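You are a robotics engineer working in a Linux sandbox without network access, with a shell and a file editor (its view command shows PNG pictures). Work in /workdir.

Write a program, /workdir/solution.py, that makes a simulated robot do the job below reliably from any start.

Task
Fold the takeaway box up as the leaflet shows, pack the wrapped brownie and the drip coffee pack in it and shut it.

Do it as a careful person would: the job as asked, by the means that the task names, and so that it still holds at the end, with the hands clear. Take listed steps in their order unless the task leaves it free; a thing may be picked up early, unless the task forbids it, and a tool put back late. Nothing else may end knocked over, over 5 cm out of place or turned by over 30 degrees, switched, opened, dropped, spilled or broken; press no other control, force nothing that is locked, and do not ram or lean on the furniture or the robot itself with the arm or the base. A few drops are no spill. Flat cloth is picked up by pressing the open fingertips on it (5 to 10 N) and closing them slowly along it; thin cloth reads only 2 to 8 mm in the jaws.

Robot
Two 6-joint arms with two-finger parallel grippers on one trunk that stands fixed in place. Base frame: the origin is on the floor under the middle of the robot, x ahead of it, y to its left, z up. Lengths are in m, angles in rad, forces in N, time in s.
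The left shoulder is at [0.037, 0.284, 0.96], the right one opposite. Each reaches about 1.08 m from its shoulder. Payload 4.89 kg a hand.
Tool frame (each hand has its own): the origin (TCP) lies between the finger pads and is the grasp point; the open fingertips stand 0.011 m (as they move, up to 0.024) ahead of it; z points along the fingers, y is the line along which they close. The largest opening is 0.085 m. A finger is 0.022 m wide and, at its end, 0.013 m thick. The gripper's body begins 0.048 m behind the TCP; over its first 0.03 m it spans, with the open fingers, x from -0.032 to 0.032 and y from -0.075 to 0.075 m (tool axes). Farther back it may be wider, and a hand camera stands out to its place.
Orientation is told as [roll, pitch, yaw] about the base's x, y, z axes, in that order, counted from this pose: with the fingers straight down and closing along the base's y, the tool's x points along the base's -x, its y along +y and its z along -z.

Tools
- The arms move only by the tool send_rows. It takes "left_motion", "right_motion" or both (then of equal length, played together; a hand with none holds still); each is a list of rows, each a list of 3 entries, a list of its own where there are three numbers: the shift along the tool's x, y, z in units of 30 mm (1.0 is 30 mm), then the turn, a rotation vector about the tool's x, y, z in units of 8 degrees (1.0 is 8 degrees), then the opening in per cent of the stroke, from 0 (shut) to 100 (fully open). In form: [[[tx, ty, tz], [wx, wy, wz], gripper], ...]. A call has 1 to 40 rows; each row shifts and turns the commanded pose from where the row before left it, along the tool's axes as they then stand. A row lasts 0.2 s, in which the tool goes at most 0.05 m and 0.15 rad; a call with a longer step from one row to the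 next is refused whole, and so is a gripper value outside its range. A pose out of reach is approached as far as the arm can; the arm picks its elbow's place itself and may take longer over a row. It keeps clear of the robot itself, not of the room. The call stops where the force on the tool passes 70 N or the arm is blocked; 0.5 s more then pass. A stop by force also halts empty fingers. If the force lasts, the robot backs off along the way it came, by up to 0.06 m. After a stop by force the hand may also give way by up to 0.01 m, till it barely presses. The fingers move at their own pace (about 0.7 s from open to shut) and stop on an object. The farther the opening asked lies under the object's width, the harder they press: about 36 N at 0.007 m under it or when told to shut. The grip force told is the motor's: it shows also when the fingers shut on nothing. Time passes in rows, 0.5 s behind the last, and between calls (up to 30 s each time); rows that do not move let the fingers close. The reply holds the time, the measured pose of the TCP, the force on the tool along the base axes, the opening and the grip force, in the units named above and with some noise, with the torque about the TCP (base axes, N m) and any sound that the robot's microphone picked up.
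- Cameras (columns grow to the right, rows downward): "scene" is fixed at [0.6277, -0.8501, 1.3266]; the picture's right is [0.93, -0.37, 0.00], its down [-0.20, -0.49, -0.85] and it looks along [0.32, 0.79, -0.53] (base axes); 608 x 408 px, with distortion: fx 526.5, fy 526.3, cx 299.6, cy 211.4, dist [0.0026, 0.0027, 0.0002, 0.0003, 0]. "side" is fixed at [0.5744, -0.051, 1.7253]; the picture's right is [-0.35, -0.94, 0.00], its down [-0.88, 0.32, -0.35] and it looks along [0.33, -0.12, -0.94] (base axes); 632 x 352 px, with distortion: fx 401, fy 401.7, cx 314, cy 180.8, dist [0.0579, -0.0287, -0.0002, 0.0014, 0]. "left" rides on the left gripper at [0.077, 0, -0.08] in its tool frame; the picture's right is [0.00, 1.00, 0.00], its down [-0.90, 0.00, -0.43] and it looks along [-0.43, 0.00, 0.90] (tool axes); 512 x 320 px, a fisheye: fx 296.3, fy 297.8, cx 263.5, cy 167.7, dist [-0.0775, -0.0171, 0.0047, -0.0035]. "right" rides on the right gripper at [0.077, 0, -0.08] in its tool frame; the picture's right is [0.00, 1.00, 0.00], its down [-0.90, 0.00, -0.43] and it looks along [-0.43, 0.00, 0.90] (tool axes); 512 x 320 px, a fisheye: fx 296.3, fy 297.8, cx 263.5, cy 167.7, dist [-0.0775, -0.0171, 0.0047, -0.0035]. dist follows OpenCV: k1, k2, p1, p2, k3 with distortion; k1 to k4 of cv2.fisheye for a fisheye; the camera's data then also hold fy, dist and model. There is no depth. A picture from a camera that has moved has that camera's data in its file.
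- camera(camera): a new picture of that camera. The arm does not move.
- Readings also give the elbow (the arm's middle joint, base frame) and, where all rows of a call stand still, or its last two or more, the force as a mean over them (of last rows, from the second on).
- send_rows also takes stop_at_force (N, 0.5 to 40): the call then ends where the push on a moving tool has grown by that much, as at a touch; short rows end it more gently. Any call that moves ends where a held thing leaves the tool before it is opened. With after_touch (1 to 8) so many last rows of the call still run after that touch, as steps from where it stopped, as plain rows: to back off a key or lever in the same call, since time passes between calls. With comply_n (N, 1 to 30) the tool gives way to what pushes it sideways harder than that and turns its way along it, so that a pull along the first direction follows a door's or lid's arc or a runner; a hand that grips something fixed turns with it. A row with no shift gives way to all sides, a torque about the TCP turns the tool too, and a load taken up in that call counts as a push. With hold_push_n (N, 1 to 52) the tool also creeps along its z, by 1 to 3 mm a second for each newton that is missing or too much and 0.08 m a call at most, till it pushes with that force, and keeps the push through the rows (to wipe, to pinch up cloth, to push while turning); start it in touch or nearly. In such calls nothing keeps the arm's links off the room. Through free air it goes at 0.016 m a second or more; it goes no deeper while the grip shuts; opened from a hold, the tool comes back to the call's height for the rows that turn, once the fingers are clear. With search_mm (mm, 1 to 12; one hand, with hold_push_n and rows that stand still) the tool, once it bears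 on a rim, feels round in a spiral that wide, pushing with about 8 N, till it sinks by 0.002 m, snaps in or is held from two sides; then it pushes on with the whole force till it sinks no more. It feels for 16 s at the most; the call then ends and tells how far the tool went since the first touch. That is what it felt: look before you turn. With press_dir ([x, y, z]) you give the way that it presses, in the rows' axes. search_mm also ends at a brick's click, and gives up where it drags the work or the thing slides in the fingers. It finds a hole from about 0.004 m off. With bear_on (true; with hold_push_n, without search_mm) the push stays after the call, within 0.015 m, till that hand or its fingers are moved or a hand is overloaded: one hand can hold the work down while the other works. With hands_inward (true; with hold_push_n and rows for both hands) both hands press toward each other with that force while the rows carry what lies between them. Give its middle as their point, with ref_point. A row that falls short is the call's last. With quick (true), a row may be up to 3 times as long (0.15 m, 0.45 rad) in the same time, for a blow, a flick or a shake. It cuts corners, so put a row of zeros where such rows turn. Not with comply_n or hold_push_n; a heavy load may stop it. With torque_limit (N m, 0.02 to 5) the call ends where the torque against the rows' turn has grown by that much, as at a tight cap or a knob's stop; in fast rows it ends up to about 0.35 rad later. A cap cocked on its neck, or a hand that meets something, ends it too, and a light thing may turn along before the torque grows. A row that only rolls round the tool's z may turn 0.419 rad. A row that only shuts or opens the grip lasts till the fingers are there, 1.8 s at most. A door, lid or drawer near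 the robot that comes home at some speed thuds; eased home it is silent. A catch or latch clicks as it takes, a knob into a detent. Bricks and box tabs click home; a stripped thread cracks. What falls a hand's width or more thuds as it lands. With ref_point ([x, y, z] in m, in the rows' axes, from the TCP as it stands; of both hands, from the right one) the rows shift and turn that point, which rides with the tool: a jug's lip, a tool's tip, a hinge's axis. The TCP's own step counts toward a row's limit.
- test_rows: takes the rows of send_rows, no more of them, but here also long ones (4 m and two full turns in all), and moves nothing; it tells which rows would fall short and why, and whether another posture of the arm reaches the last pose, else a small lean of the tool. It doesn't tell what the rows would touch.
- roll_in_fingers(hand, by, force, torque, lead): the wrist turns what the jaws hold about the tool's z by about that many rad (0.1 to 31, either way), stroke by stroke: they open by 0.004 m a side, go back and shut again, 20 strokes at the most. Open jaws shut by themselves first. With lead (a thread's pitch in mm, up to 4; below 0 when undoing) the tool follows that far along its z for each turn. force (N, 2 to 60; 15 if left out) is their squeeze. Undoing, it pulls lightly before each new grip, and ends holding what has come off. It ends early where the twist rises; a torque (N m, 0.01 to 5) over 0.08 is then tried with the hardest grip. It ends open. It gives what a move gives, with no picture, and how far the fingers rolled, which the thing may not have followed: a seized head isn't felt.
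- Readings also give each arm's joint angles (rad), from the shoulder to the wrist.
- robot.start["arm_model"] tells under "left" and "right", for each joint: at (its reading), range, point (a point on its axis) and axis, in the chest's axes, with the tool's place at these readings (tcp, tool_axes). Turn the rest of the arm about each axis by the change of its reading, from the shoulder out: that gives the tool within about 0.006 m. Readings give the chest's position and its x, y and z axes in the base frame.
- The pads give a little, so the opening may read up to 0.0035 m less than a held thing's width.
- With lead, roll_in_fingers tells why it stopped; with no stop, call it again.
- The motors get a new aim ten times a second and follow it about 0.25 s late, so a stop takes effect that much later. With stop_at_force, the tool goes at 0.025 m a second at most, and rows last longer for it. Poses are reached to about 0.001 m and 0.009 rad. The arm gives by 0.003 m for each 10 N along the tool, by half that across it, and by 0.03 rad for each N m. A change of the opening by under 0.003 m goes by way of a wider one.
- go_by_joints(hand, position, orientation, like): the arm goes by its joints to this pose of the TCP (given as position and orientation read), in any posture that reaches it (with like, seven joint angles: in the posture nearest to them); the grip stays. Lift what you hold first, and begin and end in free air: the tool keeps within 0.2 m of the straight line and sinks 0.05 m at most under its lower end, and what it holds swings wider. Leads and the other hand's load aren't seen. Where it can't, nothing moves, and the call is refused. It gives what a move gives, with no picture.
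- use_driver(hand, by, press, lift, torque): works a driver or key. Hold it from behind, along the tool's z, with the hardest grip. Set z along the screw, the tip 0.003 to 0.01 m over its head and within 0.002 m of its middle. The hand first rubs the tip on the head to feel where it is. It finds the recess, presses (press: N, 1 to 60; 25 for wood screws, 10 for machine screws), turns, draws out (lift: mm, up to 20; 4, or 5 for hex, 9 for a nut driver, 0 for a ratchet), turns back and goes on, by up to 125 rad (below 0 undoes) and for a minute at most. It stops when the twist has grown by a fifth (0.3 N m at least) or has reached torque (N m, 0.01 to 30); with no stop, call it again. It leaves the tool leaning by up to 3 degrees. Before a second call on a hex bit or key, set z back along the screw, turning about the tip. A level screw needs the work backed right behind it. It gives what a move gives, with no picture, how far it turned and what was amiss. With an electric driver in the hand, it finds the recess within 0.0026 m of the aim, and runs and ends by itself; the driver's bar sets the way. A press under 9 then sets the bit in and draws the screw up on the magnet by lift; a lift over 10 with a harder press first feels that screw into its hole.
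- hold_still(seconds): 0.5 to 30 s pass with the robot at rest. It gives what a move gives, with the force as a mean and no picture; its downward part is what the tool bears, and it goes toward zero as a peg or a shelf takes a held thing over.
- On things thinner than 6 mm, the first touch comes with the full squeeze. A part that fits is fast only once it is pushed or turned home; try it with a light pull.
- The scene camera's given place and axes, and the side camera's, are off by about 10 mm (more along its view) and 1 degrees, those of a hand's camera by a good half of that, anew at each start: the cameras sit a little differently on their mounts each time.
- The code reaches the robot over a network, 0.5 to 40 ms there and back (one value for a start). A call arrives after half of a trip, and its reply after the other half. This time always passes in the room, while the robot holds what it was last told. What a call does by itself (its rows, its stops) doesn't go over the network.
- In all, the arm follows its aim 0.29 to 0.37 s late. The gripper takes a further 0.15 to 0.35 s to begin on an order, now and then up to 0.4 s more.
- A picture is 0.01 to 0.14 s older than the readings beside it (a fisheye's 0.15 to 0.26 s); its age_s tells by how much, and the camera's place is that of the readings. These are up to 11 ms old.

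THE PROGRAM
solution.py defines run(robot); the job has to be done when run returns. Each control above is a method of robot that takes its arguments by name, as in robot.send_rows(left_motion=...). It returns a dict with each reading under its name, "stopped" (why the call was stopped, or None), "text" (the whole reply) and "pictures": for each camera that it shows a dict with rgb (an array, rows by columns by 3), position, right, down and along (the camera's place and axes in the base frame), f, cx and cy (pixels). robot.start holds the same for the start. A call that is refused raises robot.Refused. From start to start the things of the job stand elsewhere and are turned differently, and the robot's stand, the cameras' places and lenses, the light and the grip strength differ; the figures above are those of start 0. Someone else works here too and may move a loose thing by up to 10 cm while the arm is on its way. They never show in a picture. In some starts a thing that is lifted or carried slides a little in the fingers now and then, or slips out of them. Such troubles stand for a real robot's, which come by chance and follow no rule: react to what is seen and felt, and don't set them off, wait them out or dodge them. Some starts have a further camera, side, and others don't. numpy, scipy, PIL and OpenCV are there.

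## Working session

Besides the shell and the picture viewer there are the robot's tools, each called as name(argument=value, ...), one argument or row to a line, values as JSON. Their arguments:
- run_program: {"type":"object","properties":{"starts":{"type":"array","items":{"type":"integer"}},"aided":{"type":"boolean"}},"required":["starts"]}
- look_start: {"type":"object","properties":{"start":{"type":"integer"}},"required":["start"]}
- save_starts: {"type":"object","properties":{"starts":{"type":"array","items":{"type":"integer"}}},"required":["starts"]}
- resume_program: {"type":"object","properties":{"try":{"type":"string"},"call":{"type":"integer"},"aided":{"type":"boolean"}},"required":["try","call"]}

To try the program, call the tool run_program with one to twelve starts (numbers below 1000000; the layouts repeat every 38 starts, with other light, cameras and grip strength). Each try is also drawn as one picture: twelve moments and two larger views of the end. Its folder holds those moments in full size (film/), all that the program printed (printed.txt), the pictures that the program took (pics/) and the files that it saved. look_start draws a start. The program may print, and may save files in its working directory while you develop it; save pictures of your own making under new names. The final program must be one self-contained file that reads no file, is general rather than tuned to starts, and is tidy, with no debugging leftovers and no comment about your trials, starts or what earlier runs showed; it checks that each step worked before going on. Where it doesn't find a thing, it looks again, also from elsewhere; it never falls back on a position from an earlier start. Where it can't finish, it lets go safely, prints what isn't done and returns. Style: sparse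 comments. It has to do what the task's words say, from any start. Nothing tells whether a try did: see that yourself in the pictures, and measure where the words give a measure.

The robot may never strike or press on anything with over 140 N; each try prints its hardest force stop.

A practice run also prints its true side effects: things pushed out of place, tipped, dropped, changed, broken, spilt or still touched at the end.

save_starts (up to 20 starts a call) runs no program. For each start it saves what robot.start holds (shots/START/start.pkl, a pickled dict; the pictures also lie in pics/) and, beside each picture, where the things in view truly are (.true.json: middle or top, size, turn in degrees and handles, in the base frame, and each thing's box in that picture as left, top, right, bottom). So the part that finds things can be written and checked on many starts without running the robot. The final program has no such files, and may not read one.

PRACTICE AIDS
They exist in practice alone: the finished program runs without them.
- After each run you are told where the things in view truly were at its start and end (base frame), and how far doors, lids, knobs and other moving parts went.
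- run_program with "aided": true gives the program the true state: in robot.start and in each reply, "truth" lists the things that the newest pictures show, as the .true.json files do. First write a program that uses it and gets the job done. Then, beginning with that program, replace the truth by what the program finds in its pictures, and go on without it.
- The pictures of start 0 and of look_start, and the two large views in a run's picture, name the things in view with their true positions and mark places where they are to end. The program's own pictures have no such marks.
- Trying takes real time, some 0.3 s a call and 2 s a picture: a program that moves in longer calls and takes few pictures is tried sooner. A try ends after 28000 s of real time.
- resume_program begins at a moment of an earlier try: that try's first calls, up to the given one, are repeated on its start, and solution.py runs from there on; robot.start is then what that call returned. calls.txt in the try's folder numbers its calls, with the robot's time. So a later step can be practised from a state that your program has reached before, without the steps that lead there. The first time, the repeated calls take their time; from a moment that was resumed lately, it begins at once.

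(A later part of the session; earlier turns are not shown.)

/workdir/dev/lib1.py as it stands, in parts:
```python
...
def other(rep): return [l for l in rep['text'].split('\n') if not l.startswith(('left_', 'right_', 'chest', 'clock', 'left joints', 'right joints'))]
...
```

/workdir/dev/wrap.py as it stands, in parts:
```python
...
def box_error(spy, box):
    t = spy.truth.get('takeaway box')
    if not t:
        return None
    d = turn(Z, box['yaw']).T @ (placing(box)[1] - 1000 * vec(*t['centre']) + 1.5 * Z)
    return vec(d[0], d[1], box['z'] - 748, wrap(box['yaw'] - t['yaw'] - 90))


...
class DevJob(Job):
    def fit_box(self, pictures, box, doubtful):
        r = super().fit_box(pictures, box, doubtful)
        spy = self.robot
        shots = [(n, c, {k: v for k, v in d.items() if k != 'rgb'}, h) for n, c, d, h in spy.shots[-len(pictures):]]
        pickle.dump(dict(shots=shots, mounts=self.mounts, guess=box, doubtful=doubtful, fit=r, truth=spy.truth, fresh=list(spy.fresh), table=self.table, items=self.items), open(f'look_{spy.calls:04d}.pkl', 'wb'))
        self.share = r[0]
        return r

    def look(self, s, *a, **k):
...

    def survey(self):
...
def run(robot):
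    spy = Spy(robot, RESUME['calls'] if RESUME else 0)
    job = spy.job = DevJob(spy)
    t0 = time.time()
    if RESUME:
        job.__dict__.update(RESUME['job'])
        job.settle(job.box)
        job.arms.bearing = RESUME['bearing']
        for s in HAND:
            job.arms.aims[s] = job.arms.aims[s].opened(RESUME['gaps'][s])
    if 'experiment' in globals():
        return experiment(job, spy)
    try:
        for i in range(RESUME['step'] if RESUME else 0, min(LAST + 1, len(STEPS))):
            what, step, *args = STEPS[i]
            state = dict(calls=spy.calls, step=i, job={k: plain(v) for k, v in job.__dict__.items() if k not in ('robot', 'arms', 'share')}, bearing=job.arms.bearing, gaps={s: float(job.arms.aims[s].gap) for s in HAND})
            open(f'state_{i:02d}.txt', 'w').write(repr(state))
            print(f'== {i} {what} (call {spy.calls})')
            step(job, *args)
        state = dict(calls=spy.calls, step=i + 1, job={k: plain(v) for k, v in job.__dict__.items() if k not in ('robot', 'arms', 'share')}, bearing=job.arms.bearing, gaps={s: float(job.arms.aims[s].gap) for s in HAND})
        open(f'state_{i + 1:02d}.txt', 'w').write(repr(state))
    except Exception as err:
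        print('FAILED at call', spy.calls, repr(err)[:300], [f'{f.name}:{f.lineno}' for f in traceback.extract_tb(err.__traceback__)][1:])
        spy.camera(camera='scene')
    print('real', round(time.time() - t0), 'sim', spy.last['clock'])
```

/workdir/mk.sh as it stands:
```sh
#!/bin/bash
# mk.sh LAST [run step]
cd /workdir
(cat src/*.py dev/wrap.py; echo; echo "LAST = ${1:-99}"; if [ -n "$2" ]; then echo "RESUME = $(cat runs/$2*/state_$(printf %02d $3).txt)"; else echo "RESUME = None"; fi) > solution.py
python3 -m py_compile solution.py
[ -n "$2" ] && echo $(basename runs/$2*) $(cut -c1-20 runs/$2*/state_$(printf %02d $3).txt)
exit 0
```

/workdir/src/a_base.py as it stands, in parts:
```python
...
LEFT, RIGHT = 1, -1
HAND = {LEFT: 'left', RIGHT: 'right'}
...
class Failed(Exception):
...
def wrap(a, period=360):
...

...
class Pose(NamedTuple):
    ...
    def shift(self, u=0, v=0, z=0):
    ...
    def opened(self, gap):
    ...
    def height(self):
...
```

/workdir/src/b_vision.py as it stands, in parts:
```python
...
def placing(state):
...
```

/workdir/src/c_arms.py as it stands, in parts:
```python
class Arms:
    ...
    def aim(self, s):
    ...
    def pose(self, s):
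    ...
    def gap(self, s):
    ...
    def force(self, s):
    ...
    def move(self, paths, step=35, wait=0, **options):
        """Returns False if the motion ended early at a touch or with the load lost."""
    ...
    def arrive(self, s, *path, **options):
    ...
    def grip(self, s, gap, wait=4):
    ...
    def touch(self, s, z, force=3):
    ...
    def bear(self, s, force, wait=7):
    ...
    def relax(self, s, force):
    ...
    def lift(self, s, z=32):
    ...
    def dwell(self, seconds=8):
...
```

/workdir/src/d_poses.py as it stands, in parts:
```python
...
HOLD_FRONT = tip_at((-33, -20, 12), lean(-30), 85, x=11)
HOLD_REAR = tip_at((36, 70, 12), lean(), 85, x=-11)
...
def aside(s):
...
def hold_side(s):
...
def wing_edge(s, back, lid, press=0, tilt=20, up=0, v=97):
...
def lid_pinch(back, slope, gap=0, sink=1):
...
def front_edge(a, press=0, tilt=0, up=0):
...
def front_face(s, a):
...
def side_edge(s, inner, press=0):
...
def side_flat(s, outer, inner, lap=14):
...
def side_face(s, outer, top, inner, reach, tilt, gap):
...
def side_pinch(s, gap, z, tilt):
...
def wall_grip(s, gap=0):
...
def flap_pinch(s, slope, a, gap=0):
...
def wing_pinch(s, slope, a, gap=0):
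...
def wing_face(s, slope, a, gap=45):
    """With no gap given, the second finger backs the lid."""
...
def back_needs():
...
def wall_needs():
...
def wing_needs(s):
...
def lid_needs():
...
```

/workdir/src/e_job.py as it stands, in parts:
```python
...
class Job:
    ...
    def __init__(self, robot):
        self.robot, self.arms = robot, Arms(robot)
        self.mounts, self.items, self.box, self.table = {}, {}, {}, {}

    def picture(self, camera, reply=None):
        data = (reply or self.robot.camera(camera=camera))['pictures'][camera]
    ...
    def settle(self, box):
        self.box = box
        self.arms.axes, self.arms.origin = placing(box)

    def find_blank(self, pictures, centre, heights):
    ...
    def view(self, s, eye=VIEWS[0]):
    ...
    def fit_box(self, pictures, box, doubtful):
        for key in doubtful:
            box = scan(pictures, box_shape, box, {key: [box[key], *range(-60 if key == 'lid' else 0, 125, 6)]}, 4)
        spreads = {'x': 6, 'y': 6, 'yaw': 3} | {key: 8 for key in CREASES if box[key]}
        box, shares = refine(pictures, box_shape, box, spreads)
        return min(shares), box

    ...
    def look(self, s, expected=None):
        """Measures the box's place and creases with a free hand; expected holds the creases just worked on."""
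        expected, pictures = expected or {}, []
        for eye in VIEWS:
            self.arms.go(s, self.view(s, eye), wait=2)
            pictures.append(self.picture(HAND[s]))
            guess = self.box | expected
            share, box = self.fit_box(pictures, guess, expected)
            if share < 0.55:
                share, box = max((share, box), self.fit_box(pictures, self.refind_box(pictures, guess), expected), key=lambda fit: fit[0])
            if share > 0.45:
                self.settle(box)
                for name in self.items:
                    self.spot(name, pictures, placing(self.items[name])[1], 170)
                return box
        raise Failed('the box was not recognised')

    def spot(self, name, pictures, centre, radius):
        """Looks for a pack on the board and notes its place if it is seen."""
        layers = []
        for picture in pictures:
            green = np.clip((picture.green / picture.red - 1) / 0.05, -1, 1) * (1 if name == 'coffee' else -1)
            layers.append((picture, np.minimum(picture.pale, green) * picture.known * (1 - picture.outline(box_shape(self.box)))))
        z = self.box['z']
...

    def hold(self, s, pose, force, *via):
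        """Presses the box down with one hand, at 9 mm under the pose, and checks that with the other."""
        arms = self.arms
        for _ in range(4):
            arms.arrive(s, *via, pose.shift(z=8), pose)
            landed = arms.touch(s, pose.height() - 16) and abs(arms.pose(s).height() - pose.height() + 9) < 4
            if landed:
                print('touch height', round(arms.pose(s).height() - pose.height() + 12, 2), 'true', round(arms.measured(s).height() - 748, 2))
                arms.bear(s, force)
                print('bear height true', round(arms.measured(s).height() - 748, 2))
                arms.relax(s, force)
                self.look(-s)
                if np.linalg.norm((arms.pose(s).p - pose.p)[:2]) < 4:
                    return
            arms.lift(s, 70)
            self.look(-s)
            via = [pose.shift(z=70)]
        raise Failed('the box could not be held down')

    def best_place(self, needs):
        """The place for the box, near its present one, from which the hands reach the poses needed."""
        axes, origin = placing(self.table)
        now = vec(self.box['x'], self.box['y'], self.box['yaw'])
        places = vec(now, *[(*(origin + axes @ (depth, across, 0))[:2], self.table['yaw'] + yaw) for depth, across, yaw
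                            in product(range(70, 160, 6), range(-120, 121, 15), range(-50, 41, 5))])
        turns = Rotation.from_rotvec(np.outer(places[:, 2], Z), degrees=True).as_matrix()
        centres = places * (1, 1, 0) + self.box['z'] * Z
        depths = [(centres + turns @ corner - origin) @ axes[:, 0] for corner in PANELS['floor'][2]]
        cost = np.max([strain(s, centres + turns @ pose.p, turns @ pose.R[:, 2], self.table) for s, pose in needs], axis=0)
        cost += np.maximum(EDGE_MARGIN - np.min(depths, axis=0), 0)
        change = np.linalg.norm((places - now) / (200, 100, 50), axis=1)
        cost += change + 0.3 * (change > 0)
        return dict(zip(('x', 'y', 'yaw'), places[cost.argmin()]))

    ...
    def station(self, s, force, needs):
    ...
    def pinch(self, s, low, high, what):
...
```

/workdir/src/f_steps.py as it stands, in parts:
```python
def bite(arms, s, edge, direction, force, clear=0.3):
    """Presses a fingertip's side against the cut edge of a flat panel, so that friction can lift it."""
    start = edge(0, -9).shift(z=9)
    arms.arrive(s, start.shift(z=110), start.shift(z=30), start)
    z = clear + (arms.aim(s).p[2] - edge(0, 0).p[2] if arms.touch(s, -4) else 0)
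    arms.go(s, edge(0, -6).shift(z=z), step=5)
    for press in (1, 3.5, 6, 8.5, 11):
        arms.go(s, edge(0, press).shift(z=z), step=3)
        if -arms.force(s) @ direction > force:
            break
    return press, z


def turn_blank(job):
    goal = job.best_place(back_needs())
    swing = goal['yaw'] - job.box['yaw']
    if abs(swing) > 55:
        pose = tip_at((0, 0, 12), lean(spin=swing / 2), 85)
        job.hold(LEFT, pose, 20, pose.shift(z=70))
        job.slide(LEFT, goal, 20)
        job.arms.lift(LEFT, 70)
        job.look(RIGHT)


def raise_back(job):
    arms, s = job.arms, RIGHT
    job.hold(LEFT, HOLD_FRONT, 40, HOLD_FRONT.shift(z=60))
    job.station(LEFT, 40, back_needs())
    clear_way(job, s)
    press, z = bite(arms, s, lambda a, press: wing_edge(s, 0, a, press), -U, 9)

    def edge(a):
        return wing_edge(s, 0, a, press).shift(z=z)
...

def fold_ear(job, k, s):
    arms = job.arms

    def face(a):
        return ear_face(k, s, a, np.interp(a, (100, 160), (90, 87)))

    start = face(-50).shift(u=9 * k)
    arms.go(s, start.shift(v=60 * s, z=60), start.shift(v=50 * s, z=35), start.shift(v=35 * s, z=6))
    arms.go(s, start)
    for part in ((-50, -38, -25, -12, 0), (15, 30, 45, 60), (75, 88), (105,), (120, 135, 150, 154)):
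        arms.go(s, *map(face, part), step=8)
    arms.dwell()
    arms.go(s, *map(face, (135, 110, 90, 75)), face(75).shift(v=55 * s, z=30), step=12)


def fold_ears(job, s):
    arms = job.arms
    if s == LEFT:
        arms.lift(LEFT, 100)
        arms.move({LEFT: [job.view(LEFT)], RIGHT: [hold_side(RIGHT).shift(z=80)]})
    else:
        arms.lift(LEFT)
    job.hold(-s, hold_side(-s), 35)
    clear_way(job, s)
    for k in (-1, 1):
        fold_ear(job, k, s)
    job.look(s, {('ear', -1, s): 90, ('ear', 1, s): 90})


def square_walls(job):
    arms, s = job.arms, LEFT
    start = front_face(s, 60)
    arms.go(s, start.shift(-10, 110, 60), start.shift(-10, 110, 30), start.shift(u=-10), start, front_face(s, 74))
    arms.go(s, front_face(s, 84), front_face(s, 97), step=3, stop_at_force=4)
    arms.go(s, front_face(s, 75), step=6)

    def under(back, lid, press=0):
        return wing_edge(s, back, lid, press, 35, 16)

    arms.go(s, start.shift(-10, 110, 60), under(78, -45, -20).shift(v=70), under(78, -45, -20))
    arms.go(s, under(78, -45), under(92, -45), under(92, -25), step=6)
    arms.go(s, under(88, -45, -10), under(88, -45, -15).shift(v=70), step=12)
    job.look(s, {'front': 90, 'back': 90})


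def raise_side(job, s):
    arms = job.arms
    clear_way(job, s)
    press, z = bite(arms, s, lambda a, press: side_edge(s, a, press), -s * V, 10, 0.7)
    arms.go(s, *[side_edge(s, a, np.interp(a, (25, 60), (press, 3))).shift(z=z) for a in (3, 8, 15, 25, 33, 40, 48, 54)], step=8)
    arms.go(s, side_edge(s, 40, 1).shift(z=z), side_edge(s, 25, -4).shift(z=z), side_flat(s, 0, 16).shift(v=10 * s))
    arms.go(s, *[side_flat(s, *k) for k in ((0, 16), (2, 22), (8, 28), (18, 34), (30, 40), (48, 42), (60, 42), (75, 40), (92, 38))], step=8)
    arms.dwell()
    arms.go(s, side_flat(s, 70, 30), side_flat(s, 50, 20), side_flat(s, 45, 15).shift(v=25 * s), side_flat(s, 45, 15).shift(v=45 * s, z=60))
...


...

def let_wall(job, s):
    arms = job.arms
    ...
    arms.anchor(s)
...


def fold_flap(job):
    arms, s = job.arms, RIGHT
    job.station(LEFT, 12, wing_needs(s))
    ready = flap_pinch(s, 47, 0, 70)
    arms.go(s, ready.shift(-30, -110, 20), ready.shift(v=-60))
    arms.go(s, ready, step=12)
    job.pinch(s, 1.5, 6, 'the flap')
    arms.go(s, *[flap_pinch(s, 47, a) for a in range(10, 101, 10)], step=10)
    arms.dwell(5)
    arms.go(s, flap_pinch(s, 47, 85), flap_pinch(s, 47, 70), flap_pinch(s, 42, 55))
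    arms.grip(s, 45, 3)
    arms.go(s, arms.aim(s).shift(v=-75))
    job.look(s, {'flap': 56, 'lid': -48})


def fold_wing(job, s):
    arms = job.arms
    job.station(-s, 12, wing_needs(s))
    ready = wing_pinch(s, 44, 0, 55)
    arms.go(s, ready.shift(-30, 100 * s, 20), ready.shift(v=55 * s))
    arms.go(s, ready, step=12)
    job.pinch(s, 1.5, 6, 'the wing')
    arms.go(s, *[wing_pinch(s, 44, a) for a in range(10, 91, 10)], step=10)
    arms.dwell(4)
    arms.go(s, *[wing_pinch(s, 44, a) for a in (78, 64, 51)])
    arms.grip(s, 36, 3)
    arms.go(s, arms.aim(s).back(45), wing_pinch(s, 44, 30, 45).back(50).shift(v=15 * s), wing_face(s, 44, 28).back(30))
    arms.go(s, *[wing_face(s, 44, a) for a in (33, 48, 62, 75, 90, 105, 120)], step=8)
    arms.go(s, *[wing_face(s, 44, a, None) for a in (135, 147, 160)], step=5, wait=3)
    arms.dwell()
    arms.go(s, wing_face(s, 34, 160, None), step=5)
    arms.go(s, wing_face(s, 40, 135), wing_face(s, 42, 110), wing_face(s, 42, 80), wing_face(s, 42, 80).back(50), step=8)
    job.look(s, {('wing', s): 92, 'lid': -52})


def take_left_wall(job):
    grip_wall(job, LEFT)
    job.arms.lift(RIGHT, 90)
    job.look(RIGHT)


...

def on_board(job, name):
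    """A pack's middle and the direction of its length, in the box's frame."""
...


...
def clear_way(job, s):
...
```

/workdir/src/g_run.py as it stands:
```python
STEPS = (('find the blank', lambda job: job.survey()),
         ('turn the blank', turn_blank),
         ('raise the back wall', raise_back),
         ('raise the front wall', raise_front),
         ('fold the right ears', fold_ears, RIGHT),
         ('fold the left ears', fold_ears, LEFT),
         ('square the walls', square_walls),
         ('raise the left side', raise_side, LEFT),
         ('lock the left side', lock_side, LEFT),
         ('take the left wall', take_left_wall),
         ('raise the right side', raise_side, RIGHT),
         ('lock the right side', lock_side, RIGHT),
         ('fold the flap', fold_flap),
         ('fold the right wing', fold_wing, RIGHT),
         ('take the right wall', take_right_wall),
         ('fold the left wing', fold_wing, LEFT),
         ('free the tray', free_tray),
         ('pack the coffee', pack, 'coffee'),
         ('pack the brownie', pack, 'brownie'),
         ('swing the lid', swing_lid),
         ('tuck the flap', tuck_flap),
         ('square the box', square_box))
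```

```bash
cd /workdir && python3 - <<'EOF'
import re
p='src/e_job.py'; s=open(p).read()
s=s.replace("""        self.mounts, self.items, self.box, self.table = {}, {}, {}, {}
""","""        self.mounts, self.items, self.box, self.table = {}, {}, {}, {}
        self.level = 0
""")
s=s.replace("""        self.arms.axes, self.arms.origin = placing(box)
""","""        self.arms.axes, self.arms.origin = placing(box | {'z': box['z'] + self.level})
""")
s=s.replace("""*range(-60 if key == 'lid' else 0, 125, 6)]}, 4)""","""*range(-60 if key == 'lid' or 'ear' in key else 0, 125, 6)]}, 4)""")
s=s.replace("""        raise Failed('the box was not recognised')
""","""        raise Failed('the box was not recognised')

    def confirm(self, s, folds):
        \"\"\"Checks that each crease rests within its tolerance of the angle expected.\"\"\"
        box = self.look(s, {key: angle for key, (angle, _) in folds.items()})
        if any(abs(box[key] - angle) > tolerance for key, (angle, tolerance) in folds.items()):
            raise Failed('a fold does not stand as it should')
""")
a=s.index("    def hold(self"); b=s.index("    def best_place")
s=s[:a]+'''    def hold(self, s, pose, force, *via):
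        """Presses the box down with one hand, at 9 mm under the pose, and checks that with the other."""
        arms = self.arms
        if arms.bearing[s]:
            if np.linalg.norm((arms.pose(s).p - pose.p)[:2]) < 5:
                return
            arms.lift(s, 40)
        for _ in range(4):
            far = np.linalg.norm(arms.aim(s).p - pose.p) > 130
            arms.arrive(s, *[pose.shift(z=90)] * int(far), *via, pose.shift(z=8), pose)
            touched = arms.touch(s, pose.height() - 16)
            error = arms.pose(s).height() - pose.height() + 9.2
            if touched and abs(error) < 4:
                arms.bear(s, force)
                arms.relax(s, force)
                self.look(-s)
                if np.linalg.norm((arms.pose(s).p - pose.p)[:2]) < 4:
                    self.level += error * (pose.height() < 20)
                    return self.settle(self.box)
            arms.lift(s, 70)
            self.look(-s)
            via = [pose.shift(z=70)]
        raise Failed('the box could not be held down')

'''+s[b:]
open(p,'w').write(s)

p='src/f_steps.py'; s=open(p).read()
a=s.index("def bite("); b=s.index("def turn_blank")
s=s[:a]+'''def lift_edge(arms, s, edge, inward, force, angles):
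    """Lifts a flat panel by the friction of a fingertip's side pressed against its cut edge."""
    def go(a, press, step):
        arms.go(s, edge(a, press).shift(z=-0.8), step=step)
        return -arms.force(s) @ inward

    start = edge(0, -9).shift(z=6)
    arms.go(s, start.shift(z=110), start.shift(z=30))
    for _ in range(4):
        arms.arrive(s, start.shift(z=15), start)
        press, push = -1.5, go(0, -6, 5)
        while push < force - 1.5 and press < 14:
            press += 2.5
            push = go(0, press, 3)
        for a in (3, 8, 14, 20):
            press += np.clip((force - push) / 3, -1.5, 1.5)
            push = go(a, press, 8)
            if push < 2.5:
                break
        else:
            arms.go(s, *[edge(a, np.interp(a, (20, 60), (press, 3))) for a in angles], step=8)
            return
        arms.go(s, edge(a, -14))
    raise Failed('a panel could not be lifted')


'''+s[b:]
a=s.index("def raise_back("); b=s.index("def fold_ear(")
s=s[:a]+'''def lift_lid(job):
    arms, s = job.arms, RIGHT
    job.hold(LEFT, HOLD_FRONT, 40, HOLD_FRONT.shift(z=60))
    job.station(LEFT, 40, back_needs())
    clear_way(job, s)

    def edge(a, press):
        return wing_edge(s, 0, a, press)

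    def under(back, lid, press=0):
        return wing_edge(s, back, lid, press, 35, 12, 95)

    lift_edge(arms, s, edge, -U, 12, range(25, 51, 5))
    arms.go(s, edge(40, 4), edge(30, 4), edge(25, 4).shift(u=14), under(0, 20, -12))
    arms.go(s, under(0, 20, 4), step=4)
    arms.go(s, *[under(*k, 3) for k in ((3, 28), (10, 35), (20, 42), (30, 48), (40, 53), (50, 58), (65, 65))], step=8)
    arms.go(s, under(50, 55), under(35, 40), under(30, 30).shift(15, -40, 15), under(30, 30).shift(15, -70, 60))
    job.confirm(s, {'back': (22, 12), 'lid': (40, 18)})


def raise_back(job):
    arms, s = job.arms, RIGHT
    job.hold(LEFT, HOLD_FRONT, 40, HOLD_FRONT.shift(z=60))
    back, slope = job.box['back'], job.box['back'] + job.box['lid']
    ready = lid_pinch(back, slope, 85, 0)
    arms.arrive(s, ready.shift(-20, -130, 20), ready.shift(v=-90))
    arms.go(s, ready, step=15)
    job.pinch(s, 1.5, 6, 'the lid')
    arms.go(s, *[lid_pinch(*k) for k in ((40, 70), (60, 80), (90, 88), (105, 85), (120, 80), (138, 75), (148, 72)) if k[0] > back], step=10)
    arms.go(s, *[lid_pinch(back, 72) for back in (156, 162, 168)], step=5)
    arms.dwell()
    arms.go(s, *[lid_pinch(*k) for k in ((150, 68), (135, 66), (120, 62), (100, 58), (75, 48))], step=10)
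    free = lid_pinch(75, 48, 70, 0)
    arms.go(s, free, wait=3)
    arms.go(s, free.shift(-10, -90, 10), free.shift(-30, -130, 50))
    job.confirm(s, {'back': (80, 18), 'lid': (-40, 25), ('ear', 1, LEFT): (-30, 90), ('ear', 1, RIGHT): (-30, 90)})


def raise_front(job):
    arms, s = job.arms, RIGHT
    if arms.bearing[LEFT]:
        job.station(LEFT, 40, wall_needs())
    job.hold(LEFT, HOLD_REAR, 40, HOLD_REAR.shift(u=-30, z=20), HOLD_REAR.shift(u=-20))
    arms.go(s, front_edge(0).shift(-10, -90, 120))
    if job.box['front'] < 35:
        lift_edge(arms, s, front_edge, U, 11, (25, 33, 40))
        arms.go(s, front_edge(30, 4), front_edge(20, 4).shift(u=-12), front_edge(15, -10, 20, 7))
        arms.go(s, *[front_edge(*k, 7) for k in ((15, 3, 20), (22, 3, 28), (30, 2, 36), (38, 2, 45))], step=5)
    else:
        arms.go(s, front_face(s, 35).shift(-20, 0, 60), front_face(s, 35).shift(u=-20))
    arms.go(s, *[front_face(s, a) for a in range(45, 151, 15)], step=10)
    arms.go(s, front_face(s, 160), front_face(s, 170), step=5)
    arms.dwell()
    arms.go(s, *[front_face(s, a) for a in (160, 140, 120, 100, 80, 70)], step=10)
    arms.go(s, front_face(s, 70).shift(-20, -70, 40))
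    job.confirm(s, {'front': (88, 16), ('ear', -1, LEFT): (-15, 90), ('ear', -1, RIGHT): (-15, 90)})


'''+s[b:]
s=s.replace("""    if s == LEFT:
        arms.lift(LEFT, 100)
        arms.move({LEFT: [job.view(LEFT)], RIGHT: [hold_side(RIGHT).shift(z=80)]})
    else:
        arms.lift(LEFT)
""","""    if arms.bearing[s]:
        arms.lift(s, 100)
        arms.move({s: [job.view(s)], -s: [hold_side(-s).shift(z=80)]})
""")
s=s.replace("job.look(s, {('ear', -1, s): 90, ('ear', 1, s): 90})","job.confirm(s, {('ear', -1, s): (90, 25), ('ear', 1, s): (90, 25)})")
s=s.replace("""    arms, s = job.arms, LEFT
    start = front_face(s, 60)
""","""    arms, s = job.arms, LEFT
    job.hold(-s, hold_side(-s), 35)
    start = front_face(s, 60)
""")
s=s.replace("job.look(s, {'front': 90, 'back': 90})","job.confirm(s, {'front': (90, 8), 'back': (90, 8)})")
a=s.index("def raise_side("); b=s.index("def let_wall(")
s=s[:a]+'''def hold_opposite(job, s):
    if s == LEFT:
        job.hold(RIGHT, hold_side(RIGHT), 35)
    else:
        take_wall(job, LEFT)


def raise_side(job, s):
    arms = job.arms
    hold_opposite(job, s)
    clear_way(job, s)
    lift_edge(arms, s, lambda a, press: side_edge(s, a, press), -s * V, 12, (25, 33, 40, 48, 54))
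    arms.go(s, side_edge(s, 40, 1), side_edge(s, 25, -4), side_flat(s, 0, 16).shift(v=10 * s))
    arms.go(s, *[side_flat(s, *k) for k in ((0, 16), (2, 22), (8, 28), (18, 34), (30, 40), (48, 42), (60, 42), (75, 40), (92, 38))], step=8)
    arms.dwell()
    arms.go(s, side_flat(s, 70, 30), side_flat(s, 50, 20), side_flat(s, 45, 15).shift(v=25 * s), side_flat(s, 45, 15).shift(v=45 * s, z=60))
    job.confirm(s, {('outer', s): (50, 18), ('top', s): (5, 40), ('inner', s): (20, 40)})


def lock_side(job, s):
    arms = job.arms
    hold_opposite(job, s)
    start = side_face(s, 40, 0, 10, 8, 66, 0)
    arms.go(s, start.shift(v=70 * s, z=70), start.shift(v=70 * s, z=45), start.shift(v=30 * s, z=-5))

    def roll(*stages):
        arms.go(s, *[side_face(s, *k) for k in stages], step=6)

    roll((40, 0, 15, 8, 66, 0), (52, 0, 20, 8, 66, 0), (62, 0, 20, 8, 60, 0))
    roll((72, 0, 20, 8, 52, 0), (82, 0, 20, 8, 44, 0), (88, 1, 22, 8, 38, 0))
    roll((88, 1, 22, 8, 38, 48), (88, 1, 22, 8, 38, 48))
    roll((90, 35, 28, 8, 36, 48), (90, 65, 30, 9, 30, 48))
    roll((90, 95, 32, 10, 20, 48), (90, 108, 36, 11, 16, 48))
    arms.dwell(5)
    roll((90, 88, 48, 20, 16, 48), (90, 80, 58, 32, 14, 48))
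    for k in ((38, 25, 7), (28, 16, 2), (20, 11, 0)):
        arms.go(s, side_pinch(s, *k), step=5, wait=3)
    arms.go(s, side_pinch(s, 0, 11, 0), step=5)
    arms.grip(s, 0)
    for _ in range(4):
        if arms.gap(s) > 11.5:
            arms.go(s, side_pinch(s, 0, 12, 7).shift(v=2 * s), side_pinch(s, 0, 13, 7).shift(v=2 * s), step=2, wait=2)
        if arms.gap(s) > 11.5:
            arms.go(s, side_pinch(s, 0, 11, 0), step=2, wait=2)
    job.pinch(s, 7.5, 14, 'the doubled side wall')
    clicked = False
    while not clicked and arms.force(s)[2] < 50 and arms.pose(s).height() > 4:
        arms.go(s, arms.aim(s).shift(z=-4), step=2)
        clicked = 'click' in arms.last['text']
    arms.go(s, arms.pose(s).opened(0), step=5)
    arms.grip(s, 30, 3)
    arms.go(s, arms.aim(s).shift(z=75))
    job.confirm(s, {('outer', s): (90, 10), ('top', s): (85, 90), ('inner', s): (95, 90)})
    if not clicked:
        raise Failed('the side wall did not click home')


def take_wall(job, s):
    """Holds the tray by a finished side wall and frees the other hand."""
    arms = job.arms
    if arms.bearing[s]:
        return
    arms.arrive(s, wall_grip(s, 30).back(110), wall_grip(s, 30).back(60))
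    if not arms.go(s, wall_grip(s, 30), step=5, stop_at_force=6):
        raise Failed('the side wall was missed')
    job.pinch(s, 7.5, 12, 'the side wall')
    arms.bear(s, 12, 3)
    if arms.bearing[-s] and arms.gap(-s) > 50:
        arms.lift(-s, 90)
    elif arms.bearing[-s]:
        let_wall(job, -s)
    job.look(-s)


'''+s[b:]
a=s.index("def fold_flap("); b=s.index("def on_board(")
s=s[:a]+'''def fold_flap(job):
    arms, s = job.arms, RIGHT
    take_wall(job, LEFT)
    job.station(LEFT, 12, wing_needs(s))
    ready = flap_pinch(s, job.box['back'] + job.box['lid'], job.box['flap'], 70)
    arms.go(s, ready.shift(-30, -110, 20), ready.shift(v=-60))
    arms.go(s, ready, step=12)
    job.pinch(s, 1.5, 6, 'the flap')
    arms.go(s, *[flap_pinch(s, 47, a) for a in range(10, 101, 10) if a > job.box['flap']], step=10)
    arms.dwell(5)
    arms.go(s, flap_pinch(s, 47, 85), flap_pinch(s, 47, 70), flap_pinch(s, 42, 55))
    arms.grip(s, 45, 3)
    arms.go(s, arms.aim(s).shift(v=-75))
    job.confirm(s, {'lid': (-48, 25), 'flap': (56, 20)})


def fold_wing(job, s):
    arms = job.arms
    take_wall(job, -s)
    job.station(-s, 12, wing_needs(s))
    if job.box['wing', s] < 35:
        ready = wing_pinch(s, job.box['back'] + job.box['lid'], job.box['wing', s], 55)
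        arms.go(s, ready.shift(-30, 100 * s, 20), ready.shift(v=55 * s))
        arms.go(s, ready, step=12)
        job.pinch(s, 1.5, 6, 'the wing')
        arms.go(s, *[wing_pinch(s, 44, a) for a in range(10, 91, 10)], step=10)
        arms.dwell(4)
        arms.go(s, *[wing_pinch(s, 44, a) for a in (78, 64, 51)])
        arms.grip(s, 36, 3)
        arms.go(s, arms.aim(s).back(45), wing_pinch(s, 44, 30, 45).back(50).shift(v=15 * s))
    arms.go(s, wing_face(s, 44, 28).back(30))
    arms.go(s, *[wing_face(s, 44, a) for a in (33, 48, 62, 75, 90, 105, 120)], step=8)
    arms.go(s, *[wing_face(s, 44, a, None) for a in (135, 147, 160)], step=5, wait=3)
    arms.dwell()
    arms.go(s, wing_face(s, 34, 160, None), step=5)
    arms.go(s, wing_face(s, 40, 135), wing_face(s, 42, 110), wing_face(s, 42, 80), wing_face(s, 42, 80).back(50), step=8)
    job.confirm(s, {'lid': (-52, 25), ('wing', s): (95, 15)})


def free_tray(job):
    take_wall(job, RIGHT)
    job.station(RIGHT, 12, lid_needs())
    let_wall(job, RIGHT)
    job.arms.move({s: [aside(s)] for s in HAND})


'''+s[b:]
open(p,'w').write(s)
open('src/g_run.py','w').write('''STEPS = (('find the blank', lambda job: job.survey()),
         ('turn the blank', turn_blank),
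         ('lift the lid', lift_lid),
         ('raise the back wall', raise_back),
         ('raise the front wall', raise_front),
         ('fold the right ears', fold_ears, RIGHT),
         ('fold the left ears', fold_ears, LEFT),
         ('square the walls', square_walls),
         ('raise the left side', raise_side, LEFT),
         ('lock the left side', lock_side, LEFT),
         ('raise the right side', raise_side, RIGHT),
         ('lock the right side', lock_side, RIGHT),
         ('fold the flap', fold_flap),
         ('fold the right wing', fold_wing, RIGHT),
         ('fold the left wing', fold_wing, LEFT),
         ('free the tray', free_tray),
         ('pack the coffee', pack, 'coffee'),
         ('pack the brownie', pack, 'brownie'),
         ('swing the lid', swing_lid),
         ('tuck the flap', tuck_flap),
         ('square the box', square_box))
''')
EOF
python3 - <<'EOF'
p='/workdir/dev/wrap.py'; s=open(p).read()
s=s.replace("""        self.share = r[0]
        return r
""","""        self.share = max(self.share, r[0]) if getattr(self, 'share_at', None) == spy.calls else r[0]
        self.share_at = spy.calls
        return r
""").replace("'share')","'share', 'share_at')").replace("box['z'] - 748, wrap","box['z'] + spy.job.level - 748, wrap")
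open(p,'w').write(s)
EOF
cat dev/mock.py | head -60; ./mk.sh 99
```

```text
"""Kinematic dry run: logs both hands' poses (box frame) per row."""
import sys, pickle, types
import numpy as np
sys.path[:0]=['/workdir','/workdir/dev']
S=types.ModuleType('S'); sys.modules['S']=S
for f in ('a_base','b_vision','c_arms','d_poses','f_steps'): exec(open(f'/workdir/src/{f}.py').read(),S.__dict__)
from S import *
class Mock:
    def __init__(m,O):
        m.P={s:Pose(O+aside(s).p,lean(),85) for s in HAND}; m.log=[]; m.tag=''; m.start=m.rep(); m.O=O; m.t=0
    def rep(m,stop=None):
        r=dict(stopped=stop,text='click')
        for s,h in HAND.items():
            p=m.P[s]; r.update({h+'_position':p.p/1e3,h+'_orientation':Rotation.from_matrix(p.R@UPRIGHT.T).as_euler('xyz'),h+'_opening':p.gap/1e3,h+'_wrist_force':[0,0,0]})
        return r
    def hold_still(m,seconds): m.t+=seconds; return m.rep()
    def send_rows(m,left_motion=None,right_motion=None,**kw):
        rows={s:r for s,r in ((1,left_motion),(-1,right_motion)) if r}; m.t+=.6
        for i in range(len(next(iter(rows.values())))):
            m.t+=.2
            for s,r in rows.items():
                p=m.P[s]; m.P[s]=Pose(p.p+p.R@np.array(r[i][0])*30,p.R@Rotation.from_rotvec(np.array(r[i][1])*np.radians(8)).as_matrix(),r[i][2]*.85)
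                if 'stop_at_force' in kw and m.P[s].height()<m.O[2]:
                    m.P[s]=m.P[s].at_height(m.O[2]); return m.rep('touch')
            m.log.append((m.tag,{s:m.P[s].shift(*-m.O) for s in HAND},tuple(rows)))
        return m.rep()
class Item(NamedTuple):
    centre: np.ndarray; yaw: float; size: tuple; tilt: float
class Job:
    def __init__(j,m): j.m=m; j.arms=Arms(m); j.arms.origin=m.O; j.angles={}
    def hold(j,s,pose,force,*via):
        j.arms.arrive(s,*via,pose.shift(z=8),pose); j.arms.touch(s,pose.height()-(16 if pose.height()<30 else 8)); j.look(-s)
    def look(j,s,exp={}): j.angles.update(exp); j.arms.go(s,view(s),wait=2)
    def pinch(j,s,*a): j.arms.grip(s,0)
    def find(j,n,s=None): return Item(vec(150,-220,8),20,(95,48,16),28) if n=='coffee' else Item(vec(150,250,8),-20,(75,46,17),18)
STEPS=['raise_back(j)','raise_front(j)','fold_ears(j,-1)','fold_ears(j,1)','square_walls(j)','raise_side(j,1)','lock_side(j,1)','take_left_wall(j)','raise_side(j,-1)','lock_side(j,-1)','fold_flap(j)','fold_wing(j,-1)','take_right_wall(j)','fold_wing(j,1)','free_tray(j)','pack(j,"coffee")','pack(j,"brownie")','swing_lid(j)','tuck_flap(j)','square_box(j)']
def dry():
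    m=Mock(vec(700,-40,748)); j=Job(m); j.arms.go(1,HOLD_FRONT.shift(z=100))
    for st in STEPS: m.tag=st; eval(st)
    return m
if __name__=='__main__':
    import model as M
    m=dry(); print(len(m.log),m.t)
    for st in STEPS:
        L=[(i,P) for i,(t,P,_) in enumerate(m.log) if t==st]
        d=[(M.hands(P[1],P[-1]),i-L[0][0]) for i,P in L[::2]]
        print(st,len(L),min(d))
```

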